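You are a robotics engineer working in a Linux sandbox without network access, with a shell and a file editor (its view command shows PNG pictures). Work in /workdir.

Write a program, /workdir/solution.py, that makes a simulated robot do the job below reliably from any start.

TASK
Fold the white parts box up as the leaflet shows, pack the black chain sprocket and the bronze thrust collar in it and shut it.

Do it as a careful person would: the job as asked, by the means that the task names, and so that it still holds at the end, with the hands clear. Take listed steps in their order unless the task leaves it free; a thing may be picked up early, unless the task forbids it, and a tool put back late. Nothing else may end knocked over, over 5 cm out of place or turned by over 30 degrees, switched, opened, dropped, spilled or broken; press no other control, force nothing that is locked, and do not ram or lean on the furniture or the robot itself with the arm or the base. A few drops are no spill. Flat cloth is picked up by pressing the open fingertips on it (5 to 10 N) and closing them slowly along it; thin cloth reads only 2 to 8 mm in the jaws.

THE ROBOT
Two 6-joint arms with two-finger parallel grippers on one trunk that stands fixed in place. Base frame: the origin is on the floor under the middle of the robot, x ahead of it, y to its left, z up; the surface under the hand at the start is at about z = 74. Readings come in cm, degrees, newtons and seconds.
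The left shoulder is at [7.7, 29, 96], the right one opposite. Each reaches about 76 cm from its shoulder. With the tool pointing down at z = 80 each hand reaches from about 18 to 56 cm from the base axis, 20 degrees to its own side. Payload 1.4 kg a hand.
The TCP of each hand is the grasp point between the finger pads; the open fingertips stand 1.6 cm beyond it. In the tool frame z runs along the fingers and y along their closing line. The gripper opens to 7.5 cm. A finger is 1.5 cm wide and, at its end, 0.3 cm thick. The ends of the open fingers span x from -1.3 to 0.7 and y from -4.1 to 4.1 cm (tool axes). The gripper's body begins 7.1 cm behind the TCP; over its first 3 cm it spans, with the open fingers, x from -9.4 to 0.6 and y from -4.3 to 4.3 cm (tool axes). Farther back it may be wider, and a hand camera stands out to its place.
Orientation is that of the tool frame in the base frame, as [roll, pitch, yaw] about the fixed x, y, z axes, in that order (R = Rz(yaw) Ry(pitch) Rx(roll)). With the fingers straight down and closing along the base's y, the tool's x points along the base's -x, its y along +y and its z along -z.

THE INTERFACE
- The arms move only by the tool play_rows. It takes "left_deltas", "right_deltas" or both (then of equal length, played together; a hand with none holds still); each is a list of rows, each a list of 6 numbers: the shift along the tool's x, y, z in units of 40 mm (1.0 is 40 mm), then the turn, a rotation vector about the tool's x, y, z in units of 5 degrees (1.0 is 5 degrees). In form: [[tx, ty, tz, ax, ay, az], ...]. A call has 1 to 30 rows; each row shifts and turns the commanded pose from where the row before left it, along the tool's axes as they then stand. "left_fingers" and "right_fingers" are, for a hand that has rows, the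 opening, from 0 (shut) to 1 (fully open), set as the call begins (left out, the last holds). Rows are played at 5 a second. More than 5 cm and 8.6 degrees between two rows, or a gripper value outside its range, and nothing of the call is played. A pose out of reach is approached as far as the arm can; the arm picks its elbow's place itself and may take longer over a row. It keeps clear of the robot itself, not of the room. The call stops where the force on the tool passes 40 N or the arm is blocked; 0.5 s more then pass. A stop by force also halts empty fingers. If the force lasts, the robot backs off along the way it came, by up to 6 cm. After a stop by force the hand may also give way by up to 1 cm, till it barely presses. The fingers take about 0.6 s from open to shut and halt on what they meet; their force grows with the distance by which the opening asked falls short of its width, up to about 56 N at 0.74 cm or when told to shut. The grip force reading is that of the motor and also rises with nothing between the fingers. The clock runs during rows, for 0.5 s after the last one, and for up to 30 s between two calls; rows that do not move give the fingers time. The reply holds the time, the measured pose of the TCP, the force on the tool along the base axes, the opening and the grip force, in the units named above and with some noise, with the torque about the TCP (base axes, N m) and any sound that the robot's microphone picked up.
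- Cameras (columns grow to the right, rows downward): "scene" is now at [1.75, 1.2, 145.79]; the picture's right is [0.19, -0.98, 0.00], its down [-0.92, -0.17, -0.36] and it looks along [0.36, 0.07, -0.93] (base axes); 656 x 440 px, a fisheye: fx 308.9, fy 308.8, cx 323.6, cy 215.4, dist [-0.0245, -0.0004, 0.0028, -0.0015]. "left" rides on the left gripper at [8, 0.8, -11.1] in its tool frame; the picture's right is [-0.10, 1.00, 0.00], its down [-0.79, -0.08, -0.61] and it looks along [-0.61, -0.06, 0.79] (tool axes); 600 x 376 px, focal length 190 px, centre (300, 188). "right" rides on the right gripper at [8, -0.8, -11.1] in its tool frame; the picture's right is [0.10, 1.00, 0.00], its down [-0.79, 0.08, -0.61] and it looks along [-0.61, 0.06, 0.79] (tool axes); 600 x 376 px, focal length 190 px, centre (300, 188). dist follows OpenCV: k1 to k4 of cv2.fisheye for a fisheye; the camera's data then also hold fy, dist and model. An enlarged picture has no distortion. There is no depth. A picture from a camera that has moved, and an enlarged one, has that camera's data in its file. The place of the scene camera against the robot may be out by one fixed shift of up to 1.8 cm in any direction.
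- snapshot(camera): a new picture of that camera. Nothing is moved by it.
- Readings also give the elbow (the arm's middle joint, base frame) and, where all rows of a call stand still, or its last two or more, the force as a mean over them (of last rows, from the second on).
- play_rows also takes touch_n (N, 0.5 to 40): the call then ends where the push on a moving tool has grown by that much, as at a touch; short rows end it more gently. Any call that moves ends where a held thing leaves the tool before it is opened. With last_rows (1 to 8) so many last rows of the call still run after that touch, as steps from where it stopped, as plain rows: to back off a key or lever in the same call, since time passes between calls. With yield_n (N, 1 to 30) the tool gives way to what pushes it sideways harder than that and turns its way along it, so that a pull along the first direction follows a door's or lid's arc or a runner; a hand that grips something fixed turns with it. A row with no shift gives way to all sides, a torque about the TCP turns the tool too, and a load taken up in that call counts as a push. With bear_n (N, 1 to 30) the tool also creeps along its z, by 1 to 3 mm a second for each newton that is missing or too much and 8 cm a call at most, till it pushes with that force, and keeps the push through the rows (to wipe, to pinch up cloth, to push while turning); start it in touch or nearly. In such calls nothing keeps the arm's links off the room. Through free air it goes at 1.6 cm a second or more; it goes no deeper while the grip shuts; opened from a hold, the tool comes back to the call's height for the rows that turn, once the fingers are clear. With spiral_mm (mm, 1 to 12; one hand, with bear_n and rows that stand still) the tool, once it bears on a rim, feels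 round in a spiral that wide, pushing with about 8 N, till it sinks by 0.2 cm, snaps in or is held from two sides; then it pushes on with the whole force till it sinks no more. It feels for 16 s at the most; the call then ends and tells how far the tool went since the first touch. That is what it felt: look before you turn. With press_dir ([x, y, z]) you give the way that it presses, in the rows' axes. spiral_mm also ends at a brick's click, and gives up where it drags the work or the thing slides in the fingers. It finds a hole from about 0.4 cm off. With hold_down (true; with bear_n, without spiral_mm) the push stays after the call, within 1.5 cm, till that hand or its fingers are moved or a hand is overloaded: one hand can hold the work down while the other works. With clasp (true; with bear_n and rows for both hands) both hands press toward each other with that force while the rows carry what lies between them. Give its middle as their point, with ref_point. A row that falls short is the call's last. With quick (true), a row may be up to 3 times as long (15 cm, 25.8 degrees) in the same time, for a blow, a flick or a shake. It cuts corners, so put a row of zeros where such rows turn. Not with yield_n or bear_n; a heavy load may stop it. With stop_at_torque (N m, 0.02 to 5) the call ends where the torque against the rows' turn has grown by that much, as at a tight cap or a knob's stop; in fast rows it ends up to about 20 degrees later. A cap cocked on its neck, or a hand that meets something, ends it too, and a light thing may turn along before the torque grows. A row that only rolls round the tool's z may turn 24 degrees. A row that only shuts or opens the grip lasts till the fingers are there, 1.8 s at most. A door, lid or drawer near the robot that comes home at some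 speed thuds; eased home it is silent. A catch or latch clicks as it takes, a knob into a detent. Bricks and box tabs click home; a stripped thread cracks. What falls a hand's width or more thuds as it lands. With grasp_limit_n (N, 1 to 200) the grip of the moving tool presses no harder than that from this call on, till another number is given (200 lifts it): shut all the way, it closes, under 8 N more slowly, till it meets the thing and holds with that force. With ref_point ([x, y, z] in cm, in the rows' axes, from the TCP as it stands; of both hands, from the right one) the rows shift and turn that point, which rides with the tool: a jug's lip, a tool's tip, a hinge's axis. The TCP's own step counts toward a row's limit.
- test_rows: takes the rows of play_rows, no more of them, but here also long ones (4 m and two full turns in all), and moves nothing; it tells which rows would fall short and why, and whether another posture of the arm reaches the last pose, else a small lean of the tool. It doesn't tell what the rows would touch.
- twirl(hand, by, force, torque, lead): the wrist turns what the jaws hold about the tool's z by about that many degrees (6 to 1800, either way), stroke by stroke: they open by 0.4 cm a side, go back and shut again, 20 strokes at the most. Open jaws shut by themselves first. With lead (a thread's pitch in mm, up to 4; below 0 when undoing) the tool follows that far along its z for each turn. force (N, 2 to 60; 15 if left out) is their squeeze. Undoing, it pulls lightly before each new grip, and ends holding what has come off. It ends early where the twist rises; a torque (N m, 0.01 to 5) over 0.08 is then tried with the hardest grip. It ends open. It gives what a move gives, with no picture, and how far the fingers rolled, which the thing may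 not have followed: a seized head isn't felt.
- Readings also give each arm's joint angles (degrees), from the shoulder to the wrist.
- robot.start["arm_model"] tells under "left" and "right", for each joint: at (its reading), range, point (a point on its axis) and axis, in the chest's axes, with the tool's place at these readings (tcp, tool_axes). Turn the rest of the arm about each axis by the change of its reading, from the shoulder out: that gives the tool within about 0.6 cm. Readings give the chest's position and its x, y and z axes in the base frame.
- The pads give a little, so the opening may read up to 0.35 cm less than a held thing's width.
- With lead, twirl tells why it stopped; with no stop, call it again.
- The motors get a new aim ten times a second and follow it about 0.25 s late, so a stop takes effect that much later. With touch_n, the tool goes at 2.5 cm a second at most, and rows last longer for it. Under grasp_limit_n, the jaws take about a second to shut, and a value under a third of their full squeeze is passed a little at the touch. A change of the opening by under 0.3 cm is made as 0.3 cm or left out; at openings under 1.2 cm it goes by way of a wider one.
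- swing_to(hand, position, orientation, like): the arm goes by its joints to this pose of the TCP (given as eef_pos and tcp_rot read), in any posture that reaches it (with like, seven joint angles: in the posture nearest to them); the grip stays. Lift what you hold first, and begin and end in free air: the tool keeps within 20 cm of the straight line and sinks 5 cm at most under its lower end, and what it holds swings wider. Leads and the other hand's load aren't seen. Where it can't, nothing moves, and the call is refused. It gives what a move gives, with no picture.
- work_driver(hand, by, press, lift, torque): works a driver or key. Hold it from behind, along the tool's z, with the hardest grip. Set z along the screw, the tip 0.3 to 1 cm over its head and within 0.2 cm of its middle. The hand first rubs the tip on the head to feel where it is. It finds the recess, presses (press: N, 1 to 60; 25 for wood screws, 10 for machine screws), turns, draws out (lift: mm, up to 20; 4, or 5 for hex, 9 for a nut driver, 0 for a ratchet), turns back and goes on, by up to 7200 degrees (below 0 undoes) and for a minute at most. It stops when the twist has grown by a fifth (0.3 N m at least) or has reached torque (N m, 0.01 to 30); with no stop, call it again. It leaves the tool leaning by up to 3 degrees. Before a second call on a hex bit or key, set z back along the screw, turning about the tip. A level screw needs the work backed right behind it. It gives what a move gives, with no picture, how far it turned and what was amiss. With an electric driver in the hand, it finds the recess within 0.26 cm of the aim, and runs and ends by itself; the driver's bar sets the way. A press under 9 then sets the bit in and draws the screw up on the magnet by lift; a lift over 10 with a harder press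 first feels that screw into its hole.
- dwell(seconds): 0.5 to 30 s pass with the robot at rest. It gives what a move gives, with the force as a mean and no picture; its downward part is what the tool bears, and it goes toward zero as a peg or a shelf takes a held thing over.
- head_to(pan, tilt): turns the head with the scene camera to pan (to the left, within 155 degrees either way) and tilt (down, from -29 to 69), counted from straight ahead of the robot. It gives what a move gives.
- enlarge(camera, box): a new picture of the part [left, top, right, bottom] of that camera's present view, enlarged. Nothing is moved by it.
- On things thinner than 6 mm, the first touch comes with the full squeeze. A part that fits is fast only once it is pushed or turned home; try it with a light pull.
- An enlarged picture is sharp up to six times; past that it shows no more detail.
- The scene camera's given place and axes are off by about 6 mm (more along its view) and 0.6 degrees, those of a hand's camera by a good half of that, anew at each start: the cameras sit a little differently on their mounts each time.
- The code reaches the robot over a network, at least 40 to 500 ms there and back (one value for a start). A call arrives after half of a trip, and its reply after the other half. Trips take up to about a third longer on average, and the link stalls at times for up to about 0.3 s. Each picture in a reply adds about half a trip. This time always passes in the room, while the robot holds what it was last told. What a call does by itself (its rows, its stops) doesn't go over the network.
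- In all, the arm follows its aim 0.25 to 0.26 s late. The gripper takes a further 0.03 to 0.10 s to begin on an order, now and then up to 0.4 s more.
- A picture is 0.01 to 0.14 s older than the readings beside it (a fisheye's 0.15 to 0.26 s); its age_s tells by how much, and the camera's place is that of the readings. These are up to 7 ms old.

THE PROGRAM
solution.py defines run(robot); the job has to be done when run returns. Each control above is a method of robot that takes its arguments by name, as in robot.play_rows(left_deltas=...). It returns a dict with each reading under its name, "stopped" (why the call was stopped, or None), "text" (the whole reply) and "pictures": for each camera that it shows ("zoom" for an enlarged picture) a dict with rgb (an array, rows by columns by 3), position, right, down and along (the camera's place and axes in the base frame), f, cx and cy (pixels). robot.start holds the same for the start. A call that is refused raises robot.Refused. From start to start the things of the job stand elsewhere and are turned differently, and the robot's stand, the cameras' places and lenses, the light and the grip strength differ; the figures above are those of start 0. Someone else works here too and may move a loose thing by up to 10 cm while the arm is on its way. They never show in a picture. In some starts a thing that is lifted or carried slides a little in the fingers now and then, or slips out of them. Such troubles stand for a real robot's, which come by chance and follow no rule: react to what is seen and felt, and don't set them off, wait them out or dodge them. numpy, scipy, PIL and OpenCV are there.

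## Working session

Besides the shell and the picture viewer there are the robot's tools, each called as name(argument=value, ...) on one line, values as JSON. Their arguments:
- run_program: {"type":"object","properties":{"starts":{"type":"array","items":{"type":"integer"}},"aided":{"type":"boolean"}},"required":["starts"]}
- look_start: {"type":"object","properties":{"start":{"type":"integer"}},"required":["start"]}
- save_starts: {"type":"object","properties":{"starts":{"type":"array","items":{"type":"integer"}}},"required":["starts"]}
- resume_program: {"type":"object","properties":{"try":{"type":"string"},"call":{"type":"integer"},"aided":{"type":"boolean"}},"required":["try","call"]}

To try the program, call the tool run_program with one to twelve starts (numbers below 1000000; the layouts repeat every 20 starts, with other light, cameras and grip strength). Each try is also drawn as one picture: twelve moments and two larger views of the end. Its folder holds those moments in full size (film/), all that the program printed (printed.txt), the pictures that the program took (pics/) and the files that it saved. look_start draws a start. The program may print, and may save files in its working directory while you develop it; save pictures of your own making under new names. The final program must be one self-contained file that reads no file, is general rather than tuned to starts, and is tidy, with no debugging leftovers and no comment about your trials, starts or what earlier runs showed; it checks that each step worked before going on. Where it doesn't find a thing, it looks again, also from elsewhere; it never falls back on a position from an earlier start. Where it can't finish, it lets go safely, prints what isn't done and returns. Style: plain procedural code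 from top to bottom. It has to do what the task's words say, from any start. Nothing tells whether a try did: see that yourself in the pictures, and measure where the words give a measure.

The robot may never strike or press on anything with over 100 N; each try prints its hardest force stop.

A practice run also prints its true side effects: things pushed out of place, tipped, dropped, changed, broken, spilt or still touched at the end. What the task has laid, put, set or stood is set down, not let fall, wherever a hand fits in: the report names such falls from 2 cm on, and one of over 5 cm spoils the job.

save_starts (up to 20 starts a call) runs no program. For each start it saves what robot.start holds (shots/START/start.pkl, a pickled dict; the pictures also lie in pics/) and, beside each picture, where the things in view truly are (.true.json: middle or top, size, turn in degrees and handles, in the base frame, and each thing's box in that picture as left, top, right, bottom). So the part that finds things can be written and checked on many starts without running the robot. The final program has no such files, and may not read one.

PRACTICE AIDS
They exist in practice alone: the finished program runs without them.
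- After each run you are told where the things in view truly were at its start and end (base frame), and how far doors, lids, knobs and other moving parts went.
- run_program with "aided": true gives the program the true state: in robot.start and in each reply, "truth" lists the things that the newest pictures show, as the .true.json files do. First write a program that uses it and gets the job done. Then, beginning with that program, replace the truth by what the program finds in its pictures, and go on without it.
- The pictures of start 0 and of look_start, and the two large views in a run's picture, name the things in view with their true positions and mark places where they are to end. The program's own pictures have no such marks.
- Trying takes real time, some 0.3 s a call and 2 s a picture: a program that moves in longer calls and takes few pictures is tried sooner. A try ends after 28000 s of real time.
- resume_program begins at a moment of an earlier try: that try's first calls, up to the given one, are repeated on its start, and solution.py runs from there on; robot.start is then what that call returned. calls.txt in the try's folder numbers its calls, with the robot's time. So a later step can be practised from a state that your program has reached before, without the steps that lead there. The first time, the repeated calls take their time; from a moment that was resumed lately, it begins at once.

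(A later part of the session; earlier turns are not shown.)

run_program(starts=[40,41,42,43,44,45,46,47,48,49,50,58], aided=true)

```text
start 40: the program ran to its end; ended at 1316 s after 591 calls; force stops 0; side effects: none; picture: runs/087_start40/film.png
truly, at the start (base frame, cm): white parts box middle [39.0, 14.9, 74.1], turned 6.0 degrees; black chain sprocket middle [40.5, -20.7, 74.8], turned -58.0 degrees; white parts box inside top [39.0, 15.1, 74.3], turned 6.0 degrees; bronze thrust collar middle [61.5, -8.5, 74.8], turned -108.0 degrees; white parts box back wall middle [37.9, 25.3, 74.1], turned to -0.0 degrees (shut 90.0, open 0.0); white parts box left back ear middle [27.6, 23.9, 74.1], turned to 0.0 degrees (shut 90.0, open 0.0); white parts box left side middle [28.7, 13.7, 74.1], turned to -0.0 degrees (shut 90.0, open 0.0); white parts box lid middle [36.8, 35.1, 74.1], turned to 0.0 degrees (shut 90.0, open 0.0); white parts box left lid wing middle [27.5, 34.4, 74.1], turned to 0.0 degrees (shut 90.0, open 0.0); white parts box right back ear middle [48.2, 26.2, 74.1], turned to 0.0 degrees (shut 90.0, open 0.0); white parts box right side middle [49.4, 16.0, 74.1], turned to -0.0 degrees (shut 90.0, open 0.0); white parts box front wall middle [40.2, 4.5, 74.1], turned to -0.0 degrees (shut 90.0, open 0.0); white parts box left front ear middle [29.8, 3.5, 74.1], turned to -0.0 degrees (shut 90.0, open 0.0); white parts box right lid wing middle [46.0, 36.4, 74.1], turned to 0.0 degrees (shut 90.0, open 0.0); white parts box wall top middle [40.5, 1.5, 74.1], turned to -0.0 degrees (shut 90.0, open 0.0); white parts box right front ear middle [50.5, 5.8, 74.1], turned to -0.0 degrees (shut 90.0, open 0.0)
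truly, at the end (base frame, cm): white parts box middle [37.0, 2.3, 74.1], turned -8.0 degrees; black chain sprocket middle [34.3, 1.8, 75.1], turned -37.0 degrees; white parts box inside top [37.0, 2.5, 74.3], turned -8.0 degrees; bronze thrust collar middle [39.9, -0.8, 75.1], turned -45.0 degrees; white parts box left back ear middle [33.3, 10.3, 76.9], turned to 89.5 degrees (shut 90.0, open 0.0); white parts box back wall middle [38.1, 10.0, 76.9], turned to 87.8 degrees (shut 90.0, open 0.0); white parts box wall top middle [36.0, -4.9, 79.7], turned to 88.9 degrees (shut 90.0, open 0.0); white parts box right back ear middle [42.7, 9.0, 76.9], turned to 89.5 degrees (shut 90.0, open 0.0); white parts box front wall middle [35.9, -5.3, 76.9], turned to 89.5 degrees (shut 90.0, open 0.0); white parts box left lid wing middle [29.9, 3.8, 77.2], turned to 88.1 degrees (shut 90.0, open 0.0); white parts box inner wall middle [36.0, -4.6, 76.9], turned to 90.3 degrees (shut 90.0, open 0.0); white parts box left side middle [29.4, 3.4, 76.9], turned to 89.7 degrees (shut 90.0, open 0.0); white parts box lid flap middle [36.1, -4.1, 76.7], turned to 85.0 degrees (shut 90.0, open 0.0); white parts box lid middle [37.1, 3.0, 79.3], turned to 94.8 degrees (shut 90.0, open 0.0)
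truly, parts that move: white parts box back wall turns from 90 (shut) to 0 (open) degrees: -0 at the start, -4.4 to 90.5 on the way, 87.8 at the end; white parts box left back ear turns from 90 (shut) to 0 (open) degrees: 0 at the start, 0 to 146.7 on the way, 89.5 at the end; white parts box left side turns from 90 (shut) to 0 (open) degrees: -0 at the start, -0 to 133.9 on the way, 89.7 at the end; white parts box lid turns from 90 (shut) to 0 (open) degrees: 0 at the start, -0.3 to 94.8 on the way, 94.8 at the end; white parts box left lid wing turns from 90 (shut) to 0 (open) degrees: 0 at the start, 0 to 150.4 on the way, 88.1 at the end; white parts box right back ear turns from 90 (shut) to 0 (open) degrees: 0 at the start, -0.9 to 147.1 on the way, 89.5 at the end; white parts box right side turns from 90 (shut) to 0 (open) degrees: -0 at the start, -0 to 134.7 on the way, 90.1 at the end; white parts box front wall turns from 90 (shut) to 0 (open) degrees: -0 at the start, -0.2 to 90.5 on the way, 89.5 at the end
1315 #591 end front=90 top=89 inner=90 back=88 lid=95 flap=85 s-=90 w-=88 e-+=90 e++=90 B[37.0, 2.3, 74.1],-8,0
real 1395

start 41: the program ran to its end; ended at 1216 s after 610 calls; force stops 0; side effects: none; picture: runs/087_start41/film.png
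truly, at the start (base frame, cm): white parts box middle [43.1, 10.2, 74.1], turned 0.0 degrees; black chain sprocket middle [53.2, -16.7, 74.8], turned -79.0 degrees; white parts box inside top [43.1, 10.4, 74.3], turned 0.0 degrees; bronze thrust collar middle [38.2, -13.8, 74.8], turned 54.0 degrees; white parts box left side middle [32.7, 10.3, 74.1], turned to -0.0 degrees (shut 90.0, open 0.0); white parts box left back ear middle [32.8, 20.5, 74.1], turned to 0.0 degrees (shut 90.0, open 0.0); white parts box left front ear middle [32.7, 0.0, 74.1], turned to -0.0 degrees (shut 90.0, open 0.0); white parts box back wall middle [43.2, 20.6, 74.1], turned to -0.0 degrees (shut 90.0, open 0.0); white parts box front wall middle [43.1, -0.2, 74.1], turned to -0.0 degrees (shut 90.0, open 0.0); white parts box left lid wing middle [33.9, 30.9, 74.1], turned to 0.0 degrees (shut 90.0, open 0.0); white parts box wall top middle [43.1, -3.3, 74.1], turned to -0.0 degrees (shut 90.0, open 0.0); white parts box lid middle [43.2, 30.5, 74.1], turned to 0.0 degrees (shut 90.0, open 0.0); white parts box right side middle [53.6, 10.2, 74.1], turned to -0.0 degrees (shut 90.0, open 0.0); white parts box inner wall middle [43.1, -6.4, 74.1], turned to -0.0 degrees (shut 90.0, open 0.0); white parts box right back ear middle [53.6, 20.4, 74.1], turned to 0.0 degrees (shut 90.0, open 0.0); white parts box right front ear middle [53.5, -0.1, 74.1], turned to -0.0 degrees (shut 90.0, open 0.0)
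truly, at the end (base frame, cm): white parts box middle [38.7, 0.4, 74.1], turned -4.0 degrees; black chain sprocket middle [35.6, 0.1, 75.1], turned -8.0 degrees; white parts box inside top [38.7, 0.6, 74.3], turned -4.0 degrees; bronze thrust collar middle [41.3, -2.5, 75.1], turned 115.0 degrees; white parts box left back ear middle [34.6, 8.1, 76.9], turned to 89.5 degrees (shut 90.0, open 0.0); white parts box wall top middle [38.1, -6.9, 79.7], turned to 79.3 degrees (shut 90.0, open 0.0); white parts box back wall middle [39.3, 8.2, 76.9], turned to 87.8 degrees (shut 90.0, open 0.0); white parts box left front ear middle [33.4, -6.5, 76.9], turned to 89.6 degrees (shut 90.0, open 0.0); white parts box front wall middle [38.1, -7.2, 76.9], turned to 89.6 degrees (shut 90.0, open 0.0); white parts box inner wall middle [38.2, -6.5, 77.1], turned to 99.8 degrees (shut 90.0, open 0.0); white parts box lid flap middle [38.2, -6.1, 76.9], turned to 85.7 degrees (shut 90.0, open 0.0); white parts box right back ear middle [44.0, 7.4, 76.9], turned to 89.5 degrees (shut 90.0, open 0.0); white parts box left lid wing middle [31.5, 1.4, 77.3], turned to 89.3 degrees (shut 90.0, open 0.0); white parts box left side middle [31.1, 1.0, 76.9], turned to 89.6 degrees (shut 90.0, open 0.0); white parts box lid middle [38.8, 1.1, 79.4], turned to 94.1 degrees (shut 90.0, open 0.0)
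truly, parts that move: white parts box left side turns from 90 (shut) to 0 (open) degrees: -0 at the start, -0 to 126.4 on the way, 89.6 at the end; white parts box left back ear turns from 90 (shut) to 0 (open) degrees: 0 at the start, 0 to 146.9 on the way, 89.5 at the end; white parts box left front ear turns from 90 (shut) to 0 (open) degrees: -0 at the start, -0 to 146.4 on the way, 89.6 at the end; white parts box back wall turns from 90 (shut) to 0 (open) degrees: -0 at the start, -3.1 to 90.5 on the way, 87.8 at the end; white parts box front wall turns from 90 (shut) to 0 (open) degrees: -0 at the start, -0.1 to 90.5 on the way, 89.6 at the end; white parts box left lid wing turns from 90 (shut) to 0 (open) degrees: 0 at the start, 0 to 151.5 on the way, 89.3 at the end; white parts box wall top turns from 90 (shut) to 0 (open) degrees: -0 at the start, -0.3 to 79.6 on the way, 79.3 at the end; white parts box lid turns from 90 (shut) to 0 (open) degrees: 0 at the start, -0.3 to 94.1 on the way, 94.1 at the end
1216 #610 end front=90 top=79 inner=100 back=88 lid=94 flap=86 s-=90 w-=89 e--=90 e-+=90 e++=90 B[38.7, 0.4, 74.1],-4,0
real 1310

start 42: the program ran to its end; ended at 1206 s after 568 calls; force stops 0; side effects: none; picture: runs/087_start42/film.png
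truly, at the start (base frame, cm): white parts box middle [40.1, 18.2, 74.1], turned 12.0 degrees; black chain sprocket middle [61.0, -10.1, 74.8], turned -148.0 degrees; white parts box inside top [40.0, 18.3, 74.3], turned 12.0 degrees; bronze thrust collar middle [41.4, -17.6, 74.8], turned 171.0 degrees; white parts box left side middle [29.9, 16.0, 74.1], turned to -0.0 degrees (shut 90.0, open 0.0); white parts box left front ear middle [32.0, 6.0, 74.1], turned to -0.0 degrees (shut 90.0, open 0.0); white parts box front wall middle [42.2, 8.0, 74.1], turned to -0.0 degrees (shut 90.0, open 0.0); white parts box left back ear middle [27.8, 26.1, 74.1], turned to 0.0 degrees (shut 90.0, open 0.0); white parts box wall top middle [42.9, 4.9, 74.1], turned to -0.0 degrees (shut 90.0, open 0.0); white parts box inner wall middle [43.5, 2.0, 74.1], turned to -0.0 degrees (shut 90.0, open 0.0); white parts box back wall middle [37.9, 28.4, 74.1], turned to -0.0 degrees (shut 90.0, open 0.0); white parts box right side middle [50.3, 20.3, 74.1], turned to -0.0 degrees (shut 90.0, open 0.0); white parts box right front ear middle [52.4, 10.3, 74.1], turned to -0.0 degrees (shut 90.0, open 0.0); white parts box left lid wing middle [26.7, 36.4, 74.1], turned to 0.0 degrees (shut 90.0, open 0.0); white parts box right back ear middle [48.1, 30.4, 74.1], turned to 0.0 degrees (shut 90.0, open 0.0); white parts box lid middle [35.9, 38.1, 74.1], turned to 0.0 degrees (shut 90.0, open 0.0)
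truly, at the end (base frame, cm): white parts box middle [36.1, -1.4, 74.1], turned -7.0 degrees; black chain sprocket middle [33.3, -1.5, 75.1], turned -86.0 degrees; white parts box inside top [36.1, -1.2, 74.3], turned -7.0 degrees; bronze thrust collar middle [38.7, -3.9, 75.1], turned -172.0 degrees; white parts box wall top middle [35.2, -8.7, 79.7], turned to 85.6 degrees (shut 90.0, open 0.0); white parts box front wall middle [35.1, -9.0, 76.9], turned to 89.5 degrees (shut 90.0, open 0.0); white parts box inner wall middle [35.2, -8.3, 77.0], turned to 93.6 degrees (shut 90.0, open 0.0); white parts box lid flap middle [35.3, -7.9, 76.8], turned to 85.6 degrees (shut 90.0, open 0.0); white parts box left back ear middle [32.2, 6.5, 76.9], turned to 89.5 degrees (shut 90.0, open 0.0); white parts box back wall middle [37.0, 6.3, 76.9], turned to 88.2 degrees (shut 90.0, open 0.0); white parts box right back ear middle [41.6, 5.3, 76.9], turned to 89.5 degrees (shut 90.0, open 0.0); white parts box lid middle [36.1, -0.7, 79.3], turned to 94.2 degrees (shut 90.0, open 0.0); white parts box left side middle [28.4, -0.5, 76.9], turned to 89.6 degrees (shut 90.0, open 0.0); white parts box left lid wing middle [29.1, -0.1, 77.2], turned to 93.5 degrees (shut 90.0, open 0.0); white parts box right side middle [43.7, -2.3, 76.9], turned to 89.6 degrees (shut 90.0, open 0.0); white parts box right lid wing middle [43.2, -1.8, 77.2], turned to 92.4 degrees (shut 90.0, open 0.0)
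truly, parts that move: white parts box left side turns from 90 (shut) to 0 (open) degrees: -0 at the start, -0 to 131.1 on the way, 89.6 at the end; white parts box left front ear turns from 90 (shut) to 0 (open) degrees: -0 at the start, -0 to 147.1 on the way, 89.6 at the end; white parts box front wall turns from 90 (shut) to 0 (open) degrees: -0 at the start, -0.1 to 90.5 on the way, 89.5 at the end; white parts box left back ear turns from 90 (shut) to 0 (open) degrees: 0 at the start, 0 to 145 on the way, 89.5 at the end; white parts box wall top turns from 90 (shut) to 0 (open) degrees: -0 at the start, -0.3 to 86 on the way, 85.6 at the end; white parts box inner wall turns from 90 (shut) to 0 (open) degrees: -0 at the start, -0 to 120.5 on the way, 93.6 at the end; white parts box back wall turns from 90 (shut) to 0 (open) degrees: -0 at the start, -1.7 to 90.5 on the way, 88.2 at the end; white parts box right side turns from 90 (shut) to 0 (open) degrees: -0 at the start, -0 to 132.8 on the way, 89.6 at the end
1205 #568 end front=90 top=86 inner=94 back=88 lid=94 flap=86 s-=90 w-=94 e-+=90 s+=90 w+=92 e++=90 B[36.1, -1.4, 74.1],-7,0
real 1304

start 43: the program ran to its end; ended at 1139 s after 623 calls; force stops 3, the hardest at 40 N; side effects: none; picture: runs/087_start43/film.png
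truly, at the start (base frame, cm): white parts box middle [38.8, 12.5, 74.1], turned 9.0 degrees; black chain sprocket middle [24.8, -1.0, 74.8], turned -110.0 degrees; white parts box inside top [38.7, 12.7, 74.3], turned 9.0 degrees; bronze thrust collar middle [42.0, -20.7, 74.8], turned -63.0 degrees; white parts box left front ear middle [30.2, 0.7, 74.1], turned to -0.0 degrees (shut 90.0, open 0.0); white parts box inner wall middle [41.5, -3.8, 74.1], turned to -0.0 degrees (shut 90.0, open 0.0); white parts box wall top middle [41.0, -0.8, 74.1], turned to -0.0 degrees (shut 90.0, open 0.0); white parts box front wall middle [40.5, 2.2, 74.1], turned to -0.0 degrees (shut 90.0, open 0.0); white parts box left back ear middle [26.8, 21.0, 74.1], turned to 0.0 degrees (shut 90.0, open 0.0); white parts box left side middle [28.5, 10.8, 74.1], turned to -0.0 degrees (shut 90.0, open 0.0); white parts box back wall middle [37.0, 22.8, 74.1], turned to -0.0 degrees (shut 90.0, open 0.0); white parts box right front ear middle [50.7, 4.1, 74.1], turned to -0.0 degrees (shut 90.0, open 0.0); white parts box left lid wing middle [26.2, 31.4, 74.1], turned to 0.0 degrees (shut 90.0, open 0.0); white parts box lid middle [35.4, 32.6, 74.1], turned to 0.0 degrees (shut 90.0, open 0.0); white parts box right back ear middle [47.3, 24.4, 74.1], turned to 0.0 degrees (shut 90.0, open 0.0); white parts box right side middle [49.0, 14.2, 74.1], turned to -0.0 degrees (shut 90.0, open 0.0)
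truly, at the end (base frame, cm): white parts box middle [34.4, -1.0, 74.2], turned -11.0 degrees; black chain sprocket middle [50.1, -28.0, 74.8], turned -165.0 degrees; white parts box inside top [34.5, -0.8, 74.3], turned -11.0 degrees; bronze thrust collar middle [35.5, -33.8, 74.8], turned -85.0 degrees; white parts box lid flap middle [39.7, 27.0, 76.2], turned to 62.4 degrees (shut 90.0, open 0.0); white parts box left lid wing middle [31.2, 20.6, 76.3], turned to 89.7 degrees (shut 90.0, open 0.0); white parts box lid middle [38.2, 19.0, 74.1], turned to -0.0 degrees (shut 90.0, open 0.0); white parts box right lid wing middle [45.1, 18.0, 76.2], turned to 96.4 degrees (shut 90.0, open 0.0); white parts box wall top middle [33.1, -8.2, 79.7], turned to 83.7 degrees (shut 90.0, open 0.0); white parts box left back ear middle [31.1, 7.3, 77.0], turned to 85.2 degrees (shut 90.0, open 0.0); white parts box front wall middle [33.0, -8.5, 76.9], turned to 89.5 degrees (shut 90.0, open 0.0); white parts box inner wall middle [33.1, -7.8, 77.0], turned to 95.5 degrees (shut 90.0, open 0.0); white parts box right front ear middle [37.7, -9.1, 77.0], turned to 89.6 degrees (shut 90.0, open 0.0); white parts box back wall middle [36.4, 9.3, 74.2], turned to -0.0 degrees (shut 90.0, open 0.0); white parts box right back ear middle [40.5, 5.6, 77.0], turned to 85.1 degrees (shut 90.0, open 0.0); white parts box left side middle [26.9, 0.4, 76.9], turned to 88.9 degrees (shut 90.0, open 0.0)
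truly, parts that move: white parts box left front ear turns from 90 (shut) to 0 (open) degrees: -0 at the start, -0 to 146 on the way, 89.6 at the end; white parts box inner wall turns from 90 (shut) to 0 (open) degrees: -0 at the start, -0 to 120.8 on the way, 95.5 at the end; white parts box wall top turns from 90 (shut) to 0 (open) degrees: -0 at the start, -0.2 to 84.1 on the way, 83.7 at the end; white parts box front wall turns from 90 (shut) to 0 (open) degrees: -0 at the start, -0.2 to 90.5 on the way, 89.5 at the end; white parts box left back ear turns from 90 (shut) to 0 (open) degrees: 0 at the start, 0 to 147 on the way, 85.2 at the end; white parts box left side turns from 90 (shut) to 0 (open) degrees: -0 at the start, -0 to 129.2 on the way, 88.9 at the end; white parts box back wall turns from 90 (shut) to 0 (open) degrees: -0 at the start, -3.1 to 2.4 on the way, -0 at the end; white parts box right front ear turns from 90 (shut) to 0 (open) degrees: -0 at the start, -0 to 147.2 on the way, 89.6 at the end
the right hand stopped short: stopped in row 2 (right hand): the force on the tool passed its limit at 40 N (the readings are from after the stop); the commanded pose is now the measured one; trying again
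a part is out of reach; trying again
a part is out of reach; trying again
a part is out of reach; trying again
a part is out of reach; trying again
a part is out of reach; trying again
FAILED a part is out of reach
1138 #623 end front=90 top=84 inner=96 flap=62 s-=89 w-=90 e-+=85 w+=96 e+-=90 e++=85 B[34.4, -1.0, 74.2],-11,0
real 1184

start 44: the program ran to its end; ended at 1377 s after 616 calls; force stops 1, the hardest at 40 N; side effects: none; picture: runs/087_start44/film.png
truly, at the start (base frame, cm): white parts box middle [31.2, 20.8, 74.1], turned -15.0 degrees; black chain sprocket middle [46.9, -11.2, 74.8], turned -50.0 degrees; white parts box inside top [31.3, 20.9, 74.3], turned -15.0 degrees; bronze thrust collar middle [56.2, 1.5, 74.8], turned -129.0 degrees; white parts box back wall middle [33.9, 30.8, 74.1], turned to -0.0 degrees (shut 90.0, open 0.0); white parts box left side middle [21.2, 23.4, 74.1], turned to -0.0 degrees (shut 90.0, open 0.0); white parts box left back ear middle [23.8, 33.3, 74.1], turned to 0.0 degrees (shut 90.0, open 0.0); white parts box right side middle [41.3, 18.1, 74.1], turned to -0.0 degrees (shut 90.0, open 0.0); white parts box right back ear middle [43.9, 28.0, 74.1], turned to 0.0 degrees (shut 90.0, open 0.0); white parts box front wall middle [28.6, 10.7, 74.1], turned to -0.0 degrees (shut 90.0, open 0.0); white parts box lid middle [36.4, 40.4, 74.1], turned to 0.0 degrees (shut 90.0, open 0.0); white parts box left front ear middle [18.6, 13.5, 74.1], turned to -0.0 degrees (shut 90.0, open 0.0); white parts box wall top middle [27.8, 7.7, 74.1], turned to -0.0 degrees (shut 90.0, open 0.0); white parts box right front ear middle [38.7, 8.2, 74.1], turned to -0.0 degrees (shut 90.0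, open 0.0); white parts box left lid wing middle [27.5, 43.1, 74.1], turned to 0.0 degrees (shut 90.0, open 0.0); white parts box right lid wing middle [45.5, 38.3, 74.1], turned to 0.0 degrees (shut 90.0, open 0.0)
truly, at the end (base frame, cm): white parts box middle [37.9, 3.8, 74.1], turned -11.0 degrees; black chain sprocket middle [35.2, 4.1, 75.1], turned -16.0 degrees; white parts box inside top [37.9, 4.0, 74.3], turned -11.0 degrees; bronze thrust collar middle [40.4, 0.6, 75.1], turned -90.0 degrees; white parts box left back ear middle [34.6, 11.9, 76.9], turned to 89.5 degrees (shut 90.0, open 0.0); white parts box back wall middle [39.4, 11.5, 76.9], turned to 87.8 degrees (shut 90.0, open 0.0); white parts box left lid wing middle [30.9, 5.6, 77.3], turned to 89.6 degrees (shut 90.0, open 0.0); white parts box right back ear middle [43.9, 10.1, 76.9], turned to 89.7 degrees (shut 90.0, open 0.0); white parts box left side middle [30.4, 5.3, 76.9], turned to 89.6 degrees (shut 90.0, open 0.0); white parts box wall top middle [36.5, -3.4, 79.7], turned to 80.6 degrees (shut 90.0, open 0.0); white parts box lid middle [38.0, 4.5, 79.4], turned to 94.2 degrees (shut 90.0, open 0.0); box leaflet middle [63.2, 42.5, 87.3], turned -89.0 degrees; white parts box front wall middle [36.5, -3.7, 76.9], turned to 89.6 degrees (shut 90.0, open 0.0); white parts box inner wall middle [36.6, -3.0, 77.0], turned to 98.6 degrees (shut 90.0, open 0.0); white parts box lid flap middle [36.7, -2.6, 76.9], turned to 85.7 degrees (shut 90.0, open 0.0); white parts box right lid wing middle [45.0, 2.9, 77.3], turned to 91.3 degrees (shut 90.0, open 0.0)
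truly, parts that move: white parts box back wall turns from 90 (shut) to 0 (open) degrees: -0 at the start, -1.8 to 90.5 on the way, 87.8 at the end; white parts box left side turns from 90 (shut) to 0 (open) degrees: -0 at the start, -0 to 130.9 on the way, 89.6 at the end; white parts box left back ear turns from 90 (shut) to 0 (open) degrees: 0 at the start, 0 to 146.1 on the way, 89.5 at the end; white parts box right side turns from 90 (shut) to 0 (open) degrees: -0 at the start, -0 to 133.6 on the way, 89.6 at the end; white parts box right back ear turns from 90 (shut) to 0 (open) degrees: 0 at the start, 0 to 142.7 on the way, 89.7 at the end; white parts box front wall turns from 90 (shut) to 0 (open) degrees: -0 at the start, -0.3 to 90.5 on the way, 89.6 at the end; white parts box lid turns from 90 (shut) to 0 (open) degrees: 0 at the start, -0.3 to 94.2 on the way, 94.2 at the end; white parts box left front ear turns from 90 (shut) to 0 (open) degrees: -0 at the start, -0 to 146.5 on the way, 89.6 at the end
a part isn't where it was; trying again
1376 #616 end front=90 top=81 inner=99 back=88 lid=94 flap=86 s-=90 w-=90 e-+=90 w+=91 e++=90 B[37.9, 3.8, 74.1],-11,0
real 1469

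start 45: the program ran to its end; ended at 1220 s after 613 calls; force stops 1, the hardest at 40 N; side effects: none; picture: runs/087_start45/film.png
truly, at the start (base frame, cm): white parts box middle [38.7, 28.8, 74.1], turned 0.0 degrees; black chain sprocket middle [41.0, 1.5, 74.8], turned -163.0 degrees; white parts box inside top [38.7, 29.0, 74.3], turned 0.0 degrees; bronze thrust collar middle [30.7, -0.3, 74.8], turned 179.0 degrees; white parts box left side middle [28.3, 28.9, 74.1], turned to -0.0 degrees (shut 90.0, open 0.0); white parts box left back ear middle [28.3, 39.1, 74.1], turned to 0.0 degrees (shut 90.0, open 0.0); white parts box back wall middle [38.7, 39.3, 74.1], turned to -0.0 degrees (shut 90.0, open 0.0); white parts box left front ear middle [28.3, 18.6, 74.1], turned to -0.0 degrees (shut 90.0, open 0.0); white parts box front wall middle [38.7, 18.4, 74.1], turned to -0.0 degrees (shut 90.0, open 0.0); white parts box left lid wing middle [29.4, 49.5, 74.1], turned to 0.0 degrees (shut 90.0, open 0.0); white parts box right side middle [49.1, 28.8, 74.1], turned to -0.0 degrees (shut 90.0, open 0.0); white parts box lid middle [38.7, 49.2, 74.1], turned to 0.0 degrees (shut 90.0, open 0.0); white parts box wall top middle [38.7, 15.3, 74.1], turned to -0.0 degrees (shut 90.0, open 0.0); white parts box right back ear middle [49.1, 39.1, 74.1], turned to 0.0 degrees (shut 90.0, open 0.0); white parts box inner wall middle [38.6, 12.3, 74.1], turned to -0.0 degrees (shut 90.0, open 0.0); white parts box right front ear middle [49.1, 18.6, 74.1], turned to -0.0 degrees (shut 90.0, open 0.0)
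truly, at the end (base frame, cm): white parts box middle [39.2, 1.8, 74.1], turned -1.0 degrees; black chain sprocket middle [36.8, 0.7, 75.1], turned -115.0 degrees; white parts box inside top [39.2, 2.0, 74.3], turned -1.0 degrees; bronze thrust collar middle [42.3, -0.6, 75.1], turned -141.0 degrees; white parts box left back ear middle [34.6, 9.2, 76.9], turned to 89.5 degrees (shut 90.0, open 0.0); white parts box back wall middle [39.3, 9.6, 76.9], turned to 87.8 degrees (shut 90.0, open 0.0); white parts box wall top middle [39.1, -5.6, 79.7], turned to 80.2 degrees (shut 90.0, open 0.0); white parts box front wall middle [39.1, -5.9, 76.9], turned to 89.6 degrees (shut 90.0, open 0.0); white parts box right back ear middle [44.1, 9.0, 76.9], turned to 89.6 degrees (shut 90.0, open 0.0); white parts box inner wall middle [39.1, -5.2, 77.0], turned to 98.9 degrees (shut 90.0, open 0.0); white parts box lid flap middle [39.1, -4.7, 76.9], turned to 85.7 degrees (shut 90.0, open 0.0); white parts box left lid wing middle [32.1, 2.4, 77.3], turned to 92.4 degrees (shut 90.0, open 0.0); white parts box lid middle [39.2, 2.5, 79.4], turned to 94.1 degrees (shut 90.0, open 0.0); white parts box left side middle [31.5, 1.9, 76.9], turned to 89.6 degrees (shut 90.0, open 0.0); box leaflet middle [69.4, 34.3, 87.3], turned -91.0 degrees
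truly, parts that move: white parts box left side turns from 90 (shut) to 0 (open) degrees: -0 at the start, -0 to 135.8 on the way, 89.6 at the end; white parts box left back ear turns from 90 (shut) to 0 (open) degrees: 0 at the start, -2.6 to 145.9 on the way, 89.5 at the end; white parts box back wall turns from 90 (shut) to 0 (open) degrees: -0 at the start, -2.6 to 90.5 on the way, 87.8 at the end; white parts box left front ear turns from 90 (shut) to 0 (open) degrees: -0 at the start, -2.6 to 146.6 on the way, 89.6 at the end; white parts box front wall turns from 90 (shut) to 0 (open) degrees: -0 at the start, -0.1 to 90.5 on the way, 89.6 at the end; white parts box left lid wing turns from 90 (shut) to 0 (open) degrees: 0 at the start, 0 to 158.4 on the way, 92.4 at the end; white parts box right side turns from 90 (shut) to 0 (open) degrees: -0 at the start, -0 to 135.3 on the way, 89.6 at the end; white parts box lid turns from 90 (shut) to 0 (open) degrees: 0 at the start, -0.3 to 94.1 on the way, 94.1 at the end
1220 #613 end front=90 top=80 inner=99 back=88 lid=94 flap=86 s-=90 w-=92 e-+=90 e++=90 B[39.2, 1.8, 74.1],-1,0
real 1321

start 46: the program ran to its end; ended at 1344 s after 639 calls; force stops 2, the hardest at 40 N; side effects: none; picture: runs/087_start46/film.png
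truly, at the start (base frame, cm): white parts box middle [39.1, 4.6, 74.1], turned 0.0 degrees; black chain sprocket middle [34.1, -24.8, 74.8], turned -45.0 degrees; white parts box inside top [39.1, 4.8, 74.3], turned 0.0 degrees; bronze thrust collar middle [52.1, -18.4, 74.8], turned 160.0 degrees; white parts box left front ear middle [28.7, -5.6, 74.1], turned to -0.0 degrees (shut 90.0, open 0.0); white parts box inner wall middle [39.1, -12.0, 74.1], turned to -0.0 degrees (shut 90.0, open 0.0); white parts box lid flap middle [39.2, 34.4, 74.1], turned to 0.0 degrees (shut 90.0, open 0.0); white parts box wall top middle [39.1, -8.9, 74.1], turned to -0.0 degrees (shut 90.0, open 0.0); white parts box front wall middle [39.1, -5.8, 74.1], turned to -0.0 degrees (shut 90.0, open 0.0); white parts box left lid wing middle [29.9, 25.3, 74.1], turned to 0.0 degrees (shut 90.0, open 0.0); white parts box lid middle [39.2, 24.9, 74.1], turned to 0.0 degrees (shut 90.0, open 0.0); white parts box left side middle [28.7, 4.6, 74.1], turned to -0.0 degrees (shut 90.0, open 0.0); white parts box right front ear middle [49.5, -5.7, 74.1], turned to -0.0 degrees (shut 90.0, open 0.0); white parts box right lid wing middle [48.5, 25.2, 74.1], turned to 0.0 degrees (shut 90.0, open 0.0); white parts box left back ear middle [28.7, 14.9, 74.1], turned to 0.0 degrees (shut 90.0, open 0.0); white parts box right side middle [49.5, 4.6, 74.1], turned to -0.0 degrees (shut 90.0, open 0.0)
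truly, at the end (base frame, cm): white parts box middle [42.1, -2.8, 74.1], turned 3.0 degrees; black chain sprocket middle [39.4, -3.6, 75.1], turned 37.0 degrees; white parts box inside top [42.1, -2.6, 74.3], turned 3.0 degrees; bronze thrust collar middle [45.0, -5.6, 75.1], turned -120.0 degrees; white parts box wall top middle [42.5, -10.1, 79.7], turned to 85.5 degrees (shut 90.0, open 0.0); white parts box front wall middle [42.5, -10.4, 76.9], turned to 89.5 degrees (shut 90.0, open 0.0); white parts box inner wall middle [42.5, -9.7, 77.0], turned to 93.7 degrees (shut 90.0, open 0.0); white parts box lid flap middle [42.5, -9.3, 77.4], turned to 87.5 degrees (shut 90.0, open 0.0); white parts box left back ear middle [36.9, 4.3, 76.9], turned to 89.5 degrees (shut 90.0, open 0.0); white parts box left side middle [34.4, -3.2, 76.9], turned to 89.6 degrees (shut 90.0, open 0.0); white parts box left lid wing middle [34.8, -2.8, 77.6], turned to 88.1 degrees (shut 90.0, open 0.0); white parts box back wall middle [41.6, 5.0, 76.9], turned to 87.7 degrees (shut 90.0, open 0.0); white parts box lid middle [42.0, -2.1, 79.7], turned to 92.2 degrees (shut 90.0, open 0.0); white parts box right back ear middle [46.4, 4.8, 76.9], turned to 89.5 degrees (shut 90.0, open 0.0); box leaflet middle [64.4, 18.3, 87.3], turned -83.0 degrees
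truly, parts that move: white parts box left front ear turns from 90 (shut) to 0 (open) degrees: -0 at the start, -0 to 146.2 on the way, 89.6 at the end; white parts box inner wall turns from 90 (shut) to 0 (open) degrees: -0 at the start, -0 to 121 on the way, 93.7 at the end; white parts box lid flap turns from 90 (shut) to 0 (open) degrees: 0 at the start, 0 to 110.8 on the way, 87.5 at the end; white parts box wall top turns from 90 (shut) to 0 (open) degrees: -0 at the start, -0.3 to 85.9 on the way, 85.5 at the end; white parts box front wall turns from 90 (shut) to 0 (open) degrees: -0 at the start, -0.1 to 90.5 on the way, 89.5 at the end; white parts box left lid wing turns from 90 (shut) to 0 (open) degrees: 0 at the start, 0 to 151.4 on the way, 88.1 at the end; white parts box lid turns from 90 (shut) to 0 (open) degrees: 0 at the start, -0.3 to 92.2 on the way, 92.2 at the end; white parts box left side turns from 90 (shut) to 0 (open) degrees: -0 at the start, -0 to 126.5 on the way, 89.6 at the end
a part isn't where it was; trying again
the box can't be brought within reach; trying again
1344 #639 end front=90 top=86 inner=94 back=88 lid=92 flap=88 s-=90 w-=88 e-+=90 e++=90 B[42.1, -2.8, 74.1],3,0
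real 1448

start 47: the program ran to its end; ended at 1128 s after 607 calls; force stops 1, the hardest at 40 N; side effects: none; picture: runs/087_start47/film.png
truly, at the start (base frame, cm): white parts box middle [43.4, 20.4, 74.1], turned 14.0 degrees; black chain sprocket middle [38.4, -17.7, 74.8], turned -134.0 degrees; white parts box inside top [43.4, 20.6, 74.3], turned 14.0 degrees; bronze thrust collar middle [50.3, -17.9, 74.8], turned -113.0 degrees; white parts box left side middle [33.3, 18.0, 74.1], turned to -0.0 degrees (shut 90.0, open 0.0); white parts box left back ear middle [30.9, 28.0, 74.1], turned to 0.0 degrees (shut 90.0, open 0.0); white parts box left front ear middle [35.7, 8.0, 74.1], turned to -0.0 degrees (shut 90.0, open 0.0); white parts box back wall middle [40.9, 30.6, 74.1], turned to -0.0 degrees (shut 90.0, open 0.0); white parts box front wall middle [45.9, 10.3, 74.1], turned to -0.0 degrees (shut 90.0, open 0.0); white parts box wall top middle [46.6, 7.3, 74.1], turned to -0.0 degrees (shut 90.0, open 0.0); white parts box left lid wing middle [29.5, 38.3, 74.1], turned to 0.0 degrees (shut 90.0, open 0.0); white parts box right side middle [53.5, 22.9, 74.1], turned to -0.0 degrees (shut 90.0, open 0.0); white parts box inner wall middle [47.3, 4.3, 74.1], turned to -0.0 degrees (shut 90.0, open 0.0); white parts box lid middle [38.6, 40.2, 74.1], turned to 0.0 degrees (shut 90.0, open 0.0); white parts box right back ear middle [51.1, 32.9, 74.1], turned to 0.0 degrees (shut 90.0, open 0.0); white parts box right front ear middle [55.9, 12.9, 74.1], turned to -0.0 degrees (shut 90.0, open 0.0)
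truly, at the end (base frame, cm): white parts box middle [35.1, 4.6, 74.1], turned -14.0 degrees; black chain sprocket middle [32.8, 4.9, 75.1], turned -78.0 degrees; white parts box inside top [35.1, 4.8, 74.3], turned -14.0 degrees; bronze thrust collar middle [37.5, 1.0, 75.1], turned -94.0 degrees; white parts box left back ear middle [32.3, 12.9, 76.9], turned to 89.5 degrees (shut 90.0, open 0.0); white parts box back wall middle [37.0, 12.2, 76.9], turned to 87.9 degrees (shut 90.0, open 0.0); white parts box left lid wing middle [28.2, 6.8, 77.5], turned to 88.9 degrees (shut 90.0, open 0.0); white parts box right back ear middle [41.5, 10.6, 76.9], turned to 89.5 degrees (shut 90.0, open 0.0); white parts box left side middle [27.6, 6.5, 76.9], turned to 89.3 degrees (shut 90.0, open 0.0); white parts box lid middle [35.3, 5.3, 79.6], turned to 92.5 degrees (shut 90.0, open 0.0); white parts box wall top middle [33.3, -2.5, 79.7], turned to 88.4 degrees (shut 90.0, open 0.0); white parts box front wall middle [33.2, -2.8, 76.9], turned to 89.5 degrees (shut 90.0, open 0.0); white parts box inner wall middle [33.4, -2.1, 77.0], turned to 90.8 degrees (shut 90.0, open 0.0); white parts box lid flap middle [33.5, -1.7, 77.3], turned to 87.3 degrees (shut 90.0, open 0.0); white parts box right lid wing middle [42.2, 3.3, 77.5], turned to 88.8 degrees (shut 90.0, open 0.0); white parts box right side middle [42.5, 2.8, 76.9], turned to 89.3 degrees (shut 90.0, open 0.0)
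truly, parts that move: white parts box left side turns from 90 (shut) to 0 (open) degrees: -0 at the start, -0 to 129.5 on the way, 89.3 at the end; white parts box left back ear turns from 90 (shut) to 0 (open) degrees: 0 at the start, 0 to 146.9 on the way, 89.5 at the end; white parts box left front ear turns from 90 (shut) to 0 (open) degrees: -0 at the start, -0 to 147 on the way, 89.6 at the end; white parts box back wall turns from 90 (shut) to 0 (open) degrees: -0 at the start, -3.9 to 90.5 on the way, 87.9 at the end; white parts box front wall turns from 90 (shut) to 0 (open) degrees: -0 at the start, -0.2 to 90.5 on the way, 89.5 at the end; white parts box wall top turns from 90 (shut) to 0 (open) degrees: -0 at the start, -0.3 to 88.7 on the way, 88.4 at the end; white parts box left lid wing turns from 90 (shut) to 0 (open) degrees: 0 at the start, 0 to 152.8 on the way, 88.9 at the end; white parts box right side turns from 90 (shut) to 0 (open) degrees: -0 at the start, -0 to 134 on the way, 89.3 at the end
the right hand stopped short: stopped in row 7 (right hand): the held thing left the tool; the commanded pose is now the measured one; trying again
1128 #607 end front=90 top=88 inner=91 back=88 lid=92 flap=87 s-=89 w-=89 e-+=90 s+=89 w+=89 e++=90 B[35.1, 4.6, 74.1],-14,0
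real 1246

start 48: the program ran to its end; ended at 1206 s after 613 calls; force stops 0; side effects: none; picture: runs/087_start48/film.png
truly, at the start (base frame, cm): white parts box middle [30.0, 4.0, 74.1], turned 19.0 degrees; black chain sprocket middle [55.1, -3.4, 74.8], turned -4.0 degrees; white parts box inside top [29.9, 4.1, 74.3], turned 19.0 degrees; bronze thrust collar middle [24.6, -20.1, 74.8], turned 82.0 degrees; white parts box back wall middle [26.6, 13.8, 74.1], turned to -0.0 degrees (shut 90.0, open 0.0); white parts box right back ear middle [36.5, 17.0, 74.1], turned to 0.0 degrees (shut 90.0, open 0.0); white parts box inner wall middle [35.4, -11.7, 74.1], turned to -0.0 degrees (shut 90.0, open 0.0); white parts box wall top middle [34.4, -8.8, 74.1], turned to -0.0 degrees (shut 90.0, open 0.0); white parts box left front ear middle [23.5, -9.1, 74.1], turned to -0.0 degrees (shut 90.0, open 0.0); white parts box right side middle [39.8, 7.3, 74.1], turned to -0.0 degrees (shut 90.0, open 0.0); white parts box front wall middle [33.4, -5.9, 74.1], turned to -0.0 degrees (shut 90.0, open 0.0); white parts box lid middle [23.4, 23.2, 74.1], turned to -0.0 degrees (shut 90.0, open 0.0); white parts box right lid wing middle [32.1, 26.5, 74.1], turned to 0.0 degrees (shut 90.0, open 0.0); white parts box left back ear middle [16.8, 10.3, 74.1], turned to 0.0 degrees (shut 90.0, open 0.0); white parts box left side middle [20.1, 0.6, 74.1], turned to -0.0 degrees (shut 90.0, open 0.0); white parts box right front ear middle [43.1, -2.4, 74.1], turned to -0.0 degrees (shut 90.0, open 0.0)
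truly, at the end (base frame, cm): white parts box middle [38.3, -2.8, 74.1], turned -5.0 degrees; black chain sprocket middle [35.7, -2.8, 75.1], turned 52.0 degrees; white parts box inside top [38.3, -2.6, 74.3], turned -5.0 degrees; bronze thrust collar middle [41.3, -5.7, 75.1], turned 137.0 degrees; white parts box wall top middle [37.7, -10.1, 79.7], turned to 82.3 degrees (shut 90.0, open 0.0); white parts box front wall middle [37.7, -10.5, 76.9], turned to 89.5 degrees (shut 90.0, open 0.0); white parts box inner wall middle [37.8, -9.8, 77.0], turned to 96.9 degrees (shut 90.0, open 0.0); white parts box lid flap middle [37.8, -9.3, 76.7], turned to 85.0 degrees (shut 90.0, open 0.0); box leaflet middle [60.8, 28.9, 87.3], turned -82.0 degrees; white parts box left back ear middle [34.2, 4.9, 76.9], turned to 89.5 degrees (shut 90.0, open 0.0); white parts box back wall middle [38.9, 4.9, 76.9], turned to 87.9 degrees (shut 90.0, open 0.0); white parts box left side middle [30.7, -2.2, 76.9], turned to 90.2 degrees (shut 90.0, open 0.0); white parts box lid middle [38.4, -2.1, 79.3], turned to 94.8 degrees (shut 90.0, open 0.0); white parts box left lid wing middle [31.2, -1.8, 77.2], turned to 89.8 degrees (shut 90.0, open 0.0); white parts box right back ear middle [43.6, 4.1, 76.9], turned to 89.5 degrees (shut 90.0, open 0.0); white parts box right lid wing middle [45.3, -2.9, 77.2], turned to 95.8 degrees (shut 90.0, open 0.0)
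truly, parts that move: white parts box back wall turns from 90 (shut) to 0 (open) degrees: -0 at the start, -4 to 90.5 on the way, 87.9 at the end; white parts box right back ear turns from 90 (shut) to 0 (open) degrees: 0 at the start, 0 to 146.9 on the way, 89.5 at the end; white parts box inner wall turns from 90 (shut) to 0 (open) degrees: -0 at the start, -0 to 122.4 on the way, 96.9 at the end; white parts box wall top turns from 90 (shut) to 0 (open) degrees: -0 at the start, -0.2 to 83 on the way, 82.3 at the end; white parts box left front ear turns from 90 (shut) to 0 (open) degrees: -0 at the start, -0 to 145.9 on the way, 89.6 at the end; white parts box right side turns from 90 (shut) to 0 (open) degrees: -0 at the start, -0 to 131 on the way, 90.2 at the end; white parts box front wall turns from 90 (shut) to 0 (open) degrees: -0 at the start, -0.2 to 90.6 on the way, 89.5 at the end; white parts box lid turns from 90 (shut) to 0 (open) degrees: -0 at the start, -0.3 to 94.8 on the way, 94.8 at the end
1206 #613 end front=90 top=82 inner=97 back=88 lid=95 flap=85 s-=90 w-=90 e-+=90 w+=96 e++=90 B[38.3, -2.8, 74.1],-5,0
real 1325

start 49: the program ran to its end; ended at 1247 s after 586 calls; force stops 1, the hardest at 40 N; side effects: none; picture: runs/087_start49/film.png
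truly, at the start (base frame, cm): white parts box middle [32.4, 17.6, 74.1], turned 30.0 degrees; black chain sprocket middle [61.4, -4.3, 74.8], turned 59.0 degrees; white parts box inside top [32.4, 17.7, 74.3], turned 30.0 degrees; bronze thrust collar middle [49.8, -3.9, 74.8], turned 116.0 degrees; white parts box back wall middle [27.2, 26.5, 74.1], turned to -0.0 degrees (shut 90.0, open 0.0); white parts box right back ear middle [36.2, 31.7, 74.1], turned to 0.0 degrees (shut 90.0, open 0.0); white parts box right side middle [41.4, 22.8, 74.1], turned to -0.0 degrees (shut 90.0, open 0.0); white parts box left front ear middle [28.7, 3.4, 74.1], turned to -0.0 degrees (shut 90.0, open 0.0); white parts box left back ear middle [18.3, 21.1, 74.1], turned to 0.0 degrees (shut 90.0, open 0.0); white parts box left side middle [23.5, 12.3, 74.1], turned to -0.0 degrees (shut 90.0, open 0.0); white parts box lid middle [22.2, 35.1, 74.1], turned to -0.0 degrees (shut 90.0, open 0.0); white parts box inner wall middle [40.8, 3.3, 74.1], turned to -0.0 degrees (shut 90.0, open 0.0); white parts box front wall middle [37.7, 8.6, 74.1], turned to -0.0 degrees (shut 90.0, open 0.0); white parts box right lid wing middle [30.0, 40.1, 74.1], turned to 0.0 degrees (shut 90.0, open 0.0); white parts box wall top middle [39.3, 5.9, 74.1], turned to -0.0 degrees (shut 90.0, open 0.0); white parts box right front ear middle [46.6, 14.0, 74.1], turned to -0.0 degrees (shut 90.0, open 0.0)
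truly, at the end (base frame, cm): white parts box middle [38.5, 8.9, 74.2], turned -11.0 degrees; black chain sprocket middle [36.3, -27.9, 74.8], turned 36.0 degrees; white parts box inside top [38.5, 9.0, 74.3], turned -11.0 degrees; bronze thrust collar middle [51.6, -20.2, 74.8], turned 96.0 degrees; white parts box left lid wing middle [33.4, 30.9, 74.2], turned to 0.2 degrees (shut 90.0, open 0.0); white parts box left back ear middle [34.6, 17.7, 77.5], turned to 77.9 degrees (shut 90.0, open 0.0); white parts box lid middle [42.4, 28.8, 74.1], turned to -0.0 degrees (shut 90.0, open 0.0); white parts box lid flap middle [44.3, 38.1, 74.2], turned to 0.2 degrees (shut 90.0, open 0.0); white parts box back wall middle [40.5, 19.1, 74.2], turned to -0.0 degrees (shut 90.0, open 0.0); white parts box left side middle [30.3, 10.5, 76.8], turned to 75.4 degrees (shut 90.0, open 0.0); white parts box right back ear middle [45.7, 16.0, 77.5], turned to 68.7 degrees (shut 90.0, open 0.0); white parts box right lid wing middle [51.6, 27.3, 74.2], turned to 0.1 degrees (shut 90.0, open 0.0); white parts box left front ear middle [31.7, 3.2, 77.5], turned to 98.7 degrees (shut 90.0, open 0.0); white parts box inner wall middle [36.3, -2.1, 79.0], turned to 21.9 degrees (shut 90.0, open 0.0); white parts box wall top middle [36.0, -3.6, 76.5], turned to 81.0 degrees (shut 90.0, open 0.0); white parts box right side middle [46.7, 7.2, 76.8], turned to 74.8 degrees (shut 90.0, open 0.0)
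truly, parts that move: white parts box back wall turns from 90 (shut) to 0 (open) degrees: -0 at the start, -2.9 to 6.1 on the way, -0 at the end; white parts box right back ear turns from 90 (shut) to 0 (open) degrees: 0 at the start, 0 to 146.5 on the way, 68.7 at the end; white parts box right side turns from 90 (shut) to 0 (open) degrees: -0 at the start, -0 to 126.1 on the way, 74.8 at the end; white parts box left front ear turns from 90 (shut) to 0 (open) degrees: -0 at the start, -0 to 168.5 on the way, 98.7 at the end; white parts box left back ear turns from 90 (shut) to 0 (open) degrees: 0 at the start, 0 to 146.8 on the way, 77.9 at the end; white parts box left side turns from 90 (shut) to 0 (open) degrees: -0 at the start, -0 to 127.1 on the way, 75.4 at the end; white parts box lid turns from 90 (shut) to 0 (open) degrees: -0 at the start, -0.5 to 3.4 on the way, -0 at the end; white parts box inner wall turns from 90 (shut) to 0 (open) degrees: -0 at the start, -0 to 43.1 on the way, 21.9 at the end
the tabs haven't clicked; trying again
the tabs haven't clicked; trying again
the tabs haven't clicked; trying again
the box isn't seen; trying again
the box isn't seen; trying again
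FAILED the box isn't seen
1246 #586 end top=81 inner=22 s-=75 e--=99 e-+=78 s+=75 e++=69 B[38.5, 8.9, 74.2],-11,0
real 1350

start 50: the program ran to its end; ended at 1114 s after 597 calls; force stops 0; side effects: none; picture: runs/087_start50/film.png
truly, at the start (base frame, cm): white parts box middle [40.4, 20.8, 74.1], turned 7.0 degrees; black chain sprocket middle [46.7, -24.2, 74.8], turned 79.0 degrees; white parts box inside top [40.4, 21.0, 74.3], turned 7.0 degrees; bronze thrust collar middle [60.4, -11.4, 74.8], turned -62.0 degrees; white parts box left side middle [30.1, 19.5, 74.1], turned to -0.0 degrees (shut 90.0, open 0.0); white parts box left back ear middle [28.8, 29.7, 74.1], turned to 0.0 degrees (shut 90.0, open 0.0); white parts box back wall middle [39.1, 31.1, 74.1], turned to -0.0 degrees (shut 90.0, open 0.0); white parts box left front ear middle [31.4, 9.3, 74.1], turned to -0.0 degrees (shut 90.0, open 0.0); white parts box front wall middle [41.7, 10.4, 74.1], turned to -0.0 degrees (shut 90.0, open 0.0); white parts box wall top middle [42.1, 7.4, 74.1], turned to -0.0 degrees (shut 90.0, open 0.0); white parts box right side middle [50.8, 22.1, 74.1], turned to -0.0 degrees (shut 90.0, open 0.0); white parts box left lid wing middle [28.6, 40.1, 74.1], turned to 0.0 degrees (shut 90.0, open 0.0); white parts box right back ear middle [49.5, 32.3, 74.1], turned to 0.0 degrees (shut 90.0, open 0.0); white parts box lid middle [37.9, 41.0, 74.1], turned to 0.0 degrees (shut 90.0, open 0.0); white parts box inner wall middle [42.5, 4.4, 74.1], turned to -0.0 degrees (shut 90.0, open 0.0); white parts box right front ear middle [52.0, 11.9, 74.1], turned to -0.0 degrees (shut 90.0, open 0.0)
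truly, at the end (base frame, cm): white parts box middle [39.1, -1.6, 74.1], turned -7.0 degrees; black chain sprocket middle [36.3, -1.5, 75.1], turned 140.0 degrees; white parts box inside top [39.1, -1.5, 74.3], turned -7.0 degrees; bronze thrust collar middle [41.9, -4.2, 75.1], turned 4.0 degrees; white parts box wall top middle [38.2, -8.9, 79.7], turned to 88.4 degrees (shut 90.0, open 0.0); white parts box front wall middle [38.2, -9.3, 76.9], turned to 89.5 degrees (shut 90.0, open 0.0); white parts box inner wall middle [38.2, -8.6, 77.0], turned to 90.8 degrees (shut 90.0, open 0.0); white parts box lid flap middle [38.3, -8.2, 77.0], turned to 87.3 degrees (shut 90.0, open 0.0); white parts box left back ear middle [35.2, 6.2, 76.9], turned to 89.5 degrees (shut 90.0, open 0.0); white parts box back wall middle [40.0, 6.0, 76.9], turned to 88.6 degrees (shut 90.0, open 0.0); white parts box lid middle [39.1, -1.0, 79.5], turned to 92.6 degrees (shut 90.0, open 0.0); white parts box left side middle [31.4, -0.7, 76.9], turned to 89.4 degrees (shut 90.0, open 0.0); white parts box left lid wing middle [32.0, -0.4, 77.4], turned to 90.7 degrees (shut 90.0, open 0.0); white parts box right back ear middle [44.6, 5.1, 76.9], turned to 89.5 degrees (shut 90.0, open 0.0); white parts box right lid wing middle [46.2, -2.1, 77.4], turned to 92.1 degrees (shut 90.0, open 0.0); white parts box right side middle [46.7, -2.5, 76.9], turned to 89.4 degrees (shut 90.0, open 0.0)
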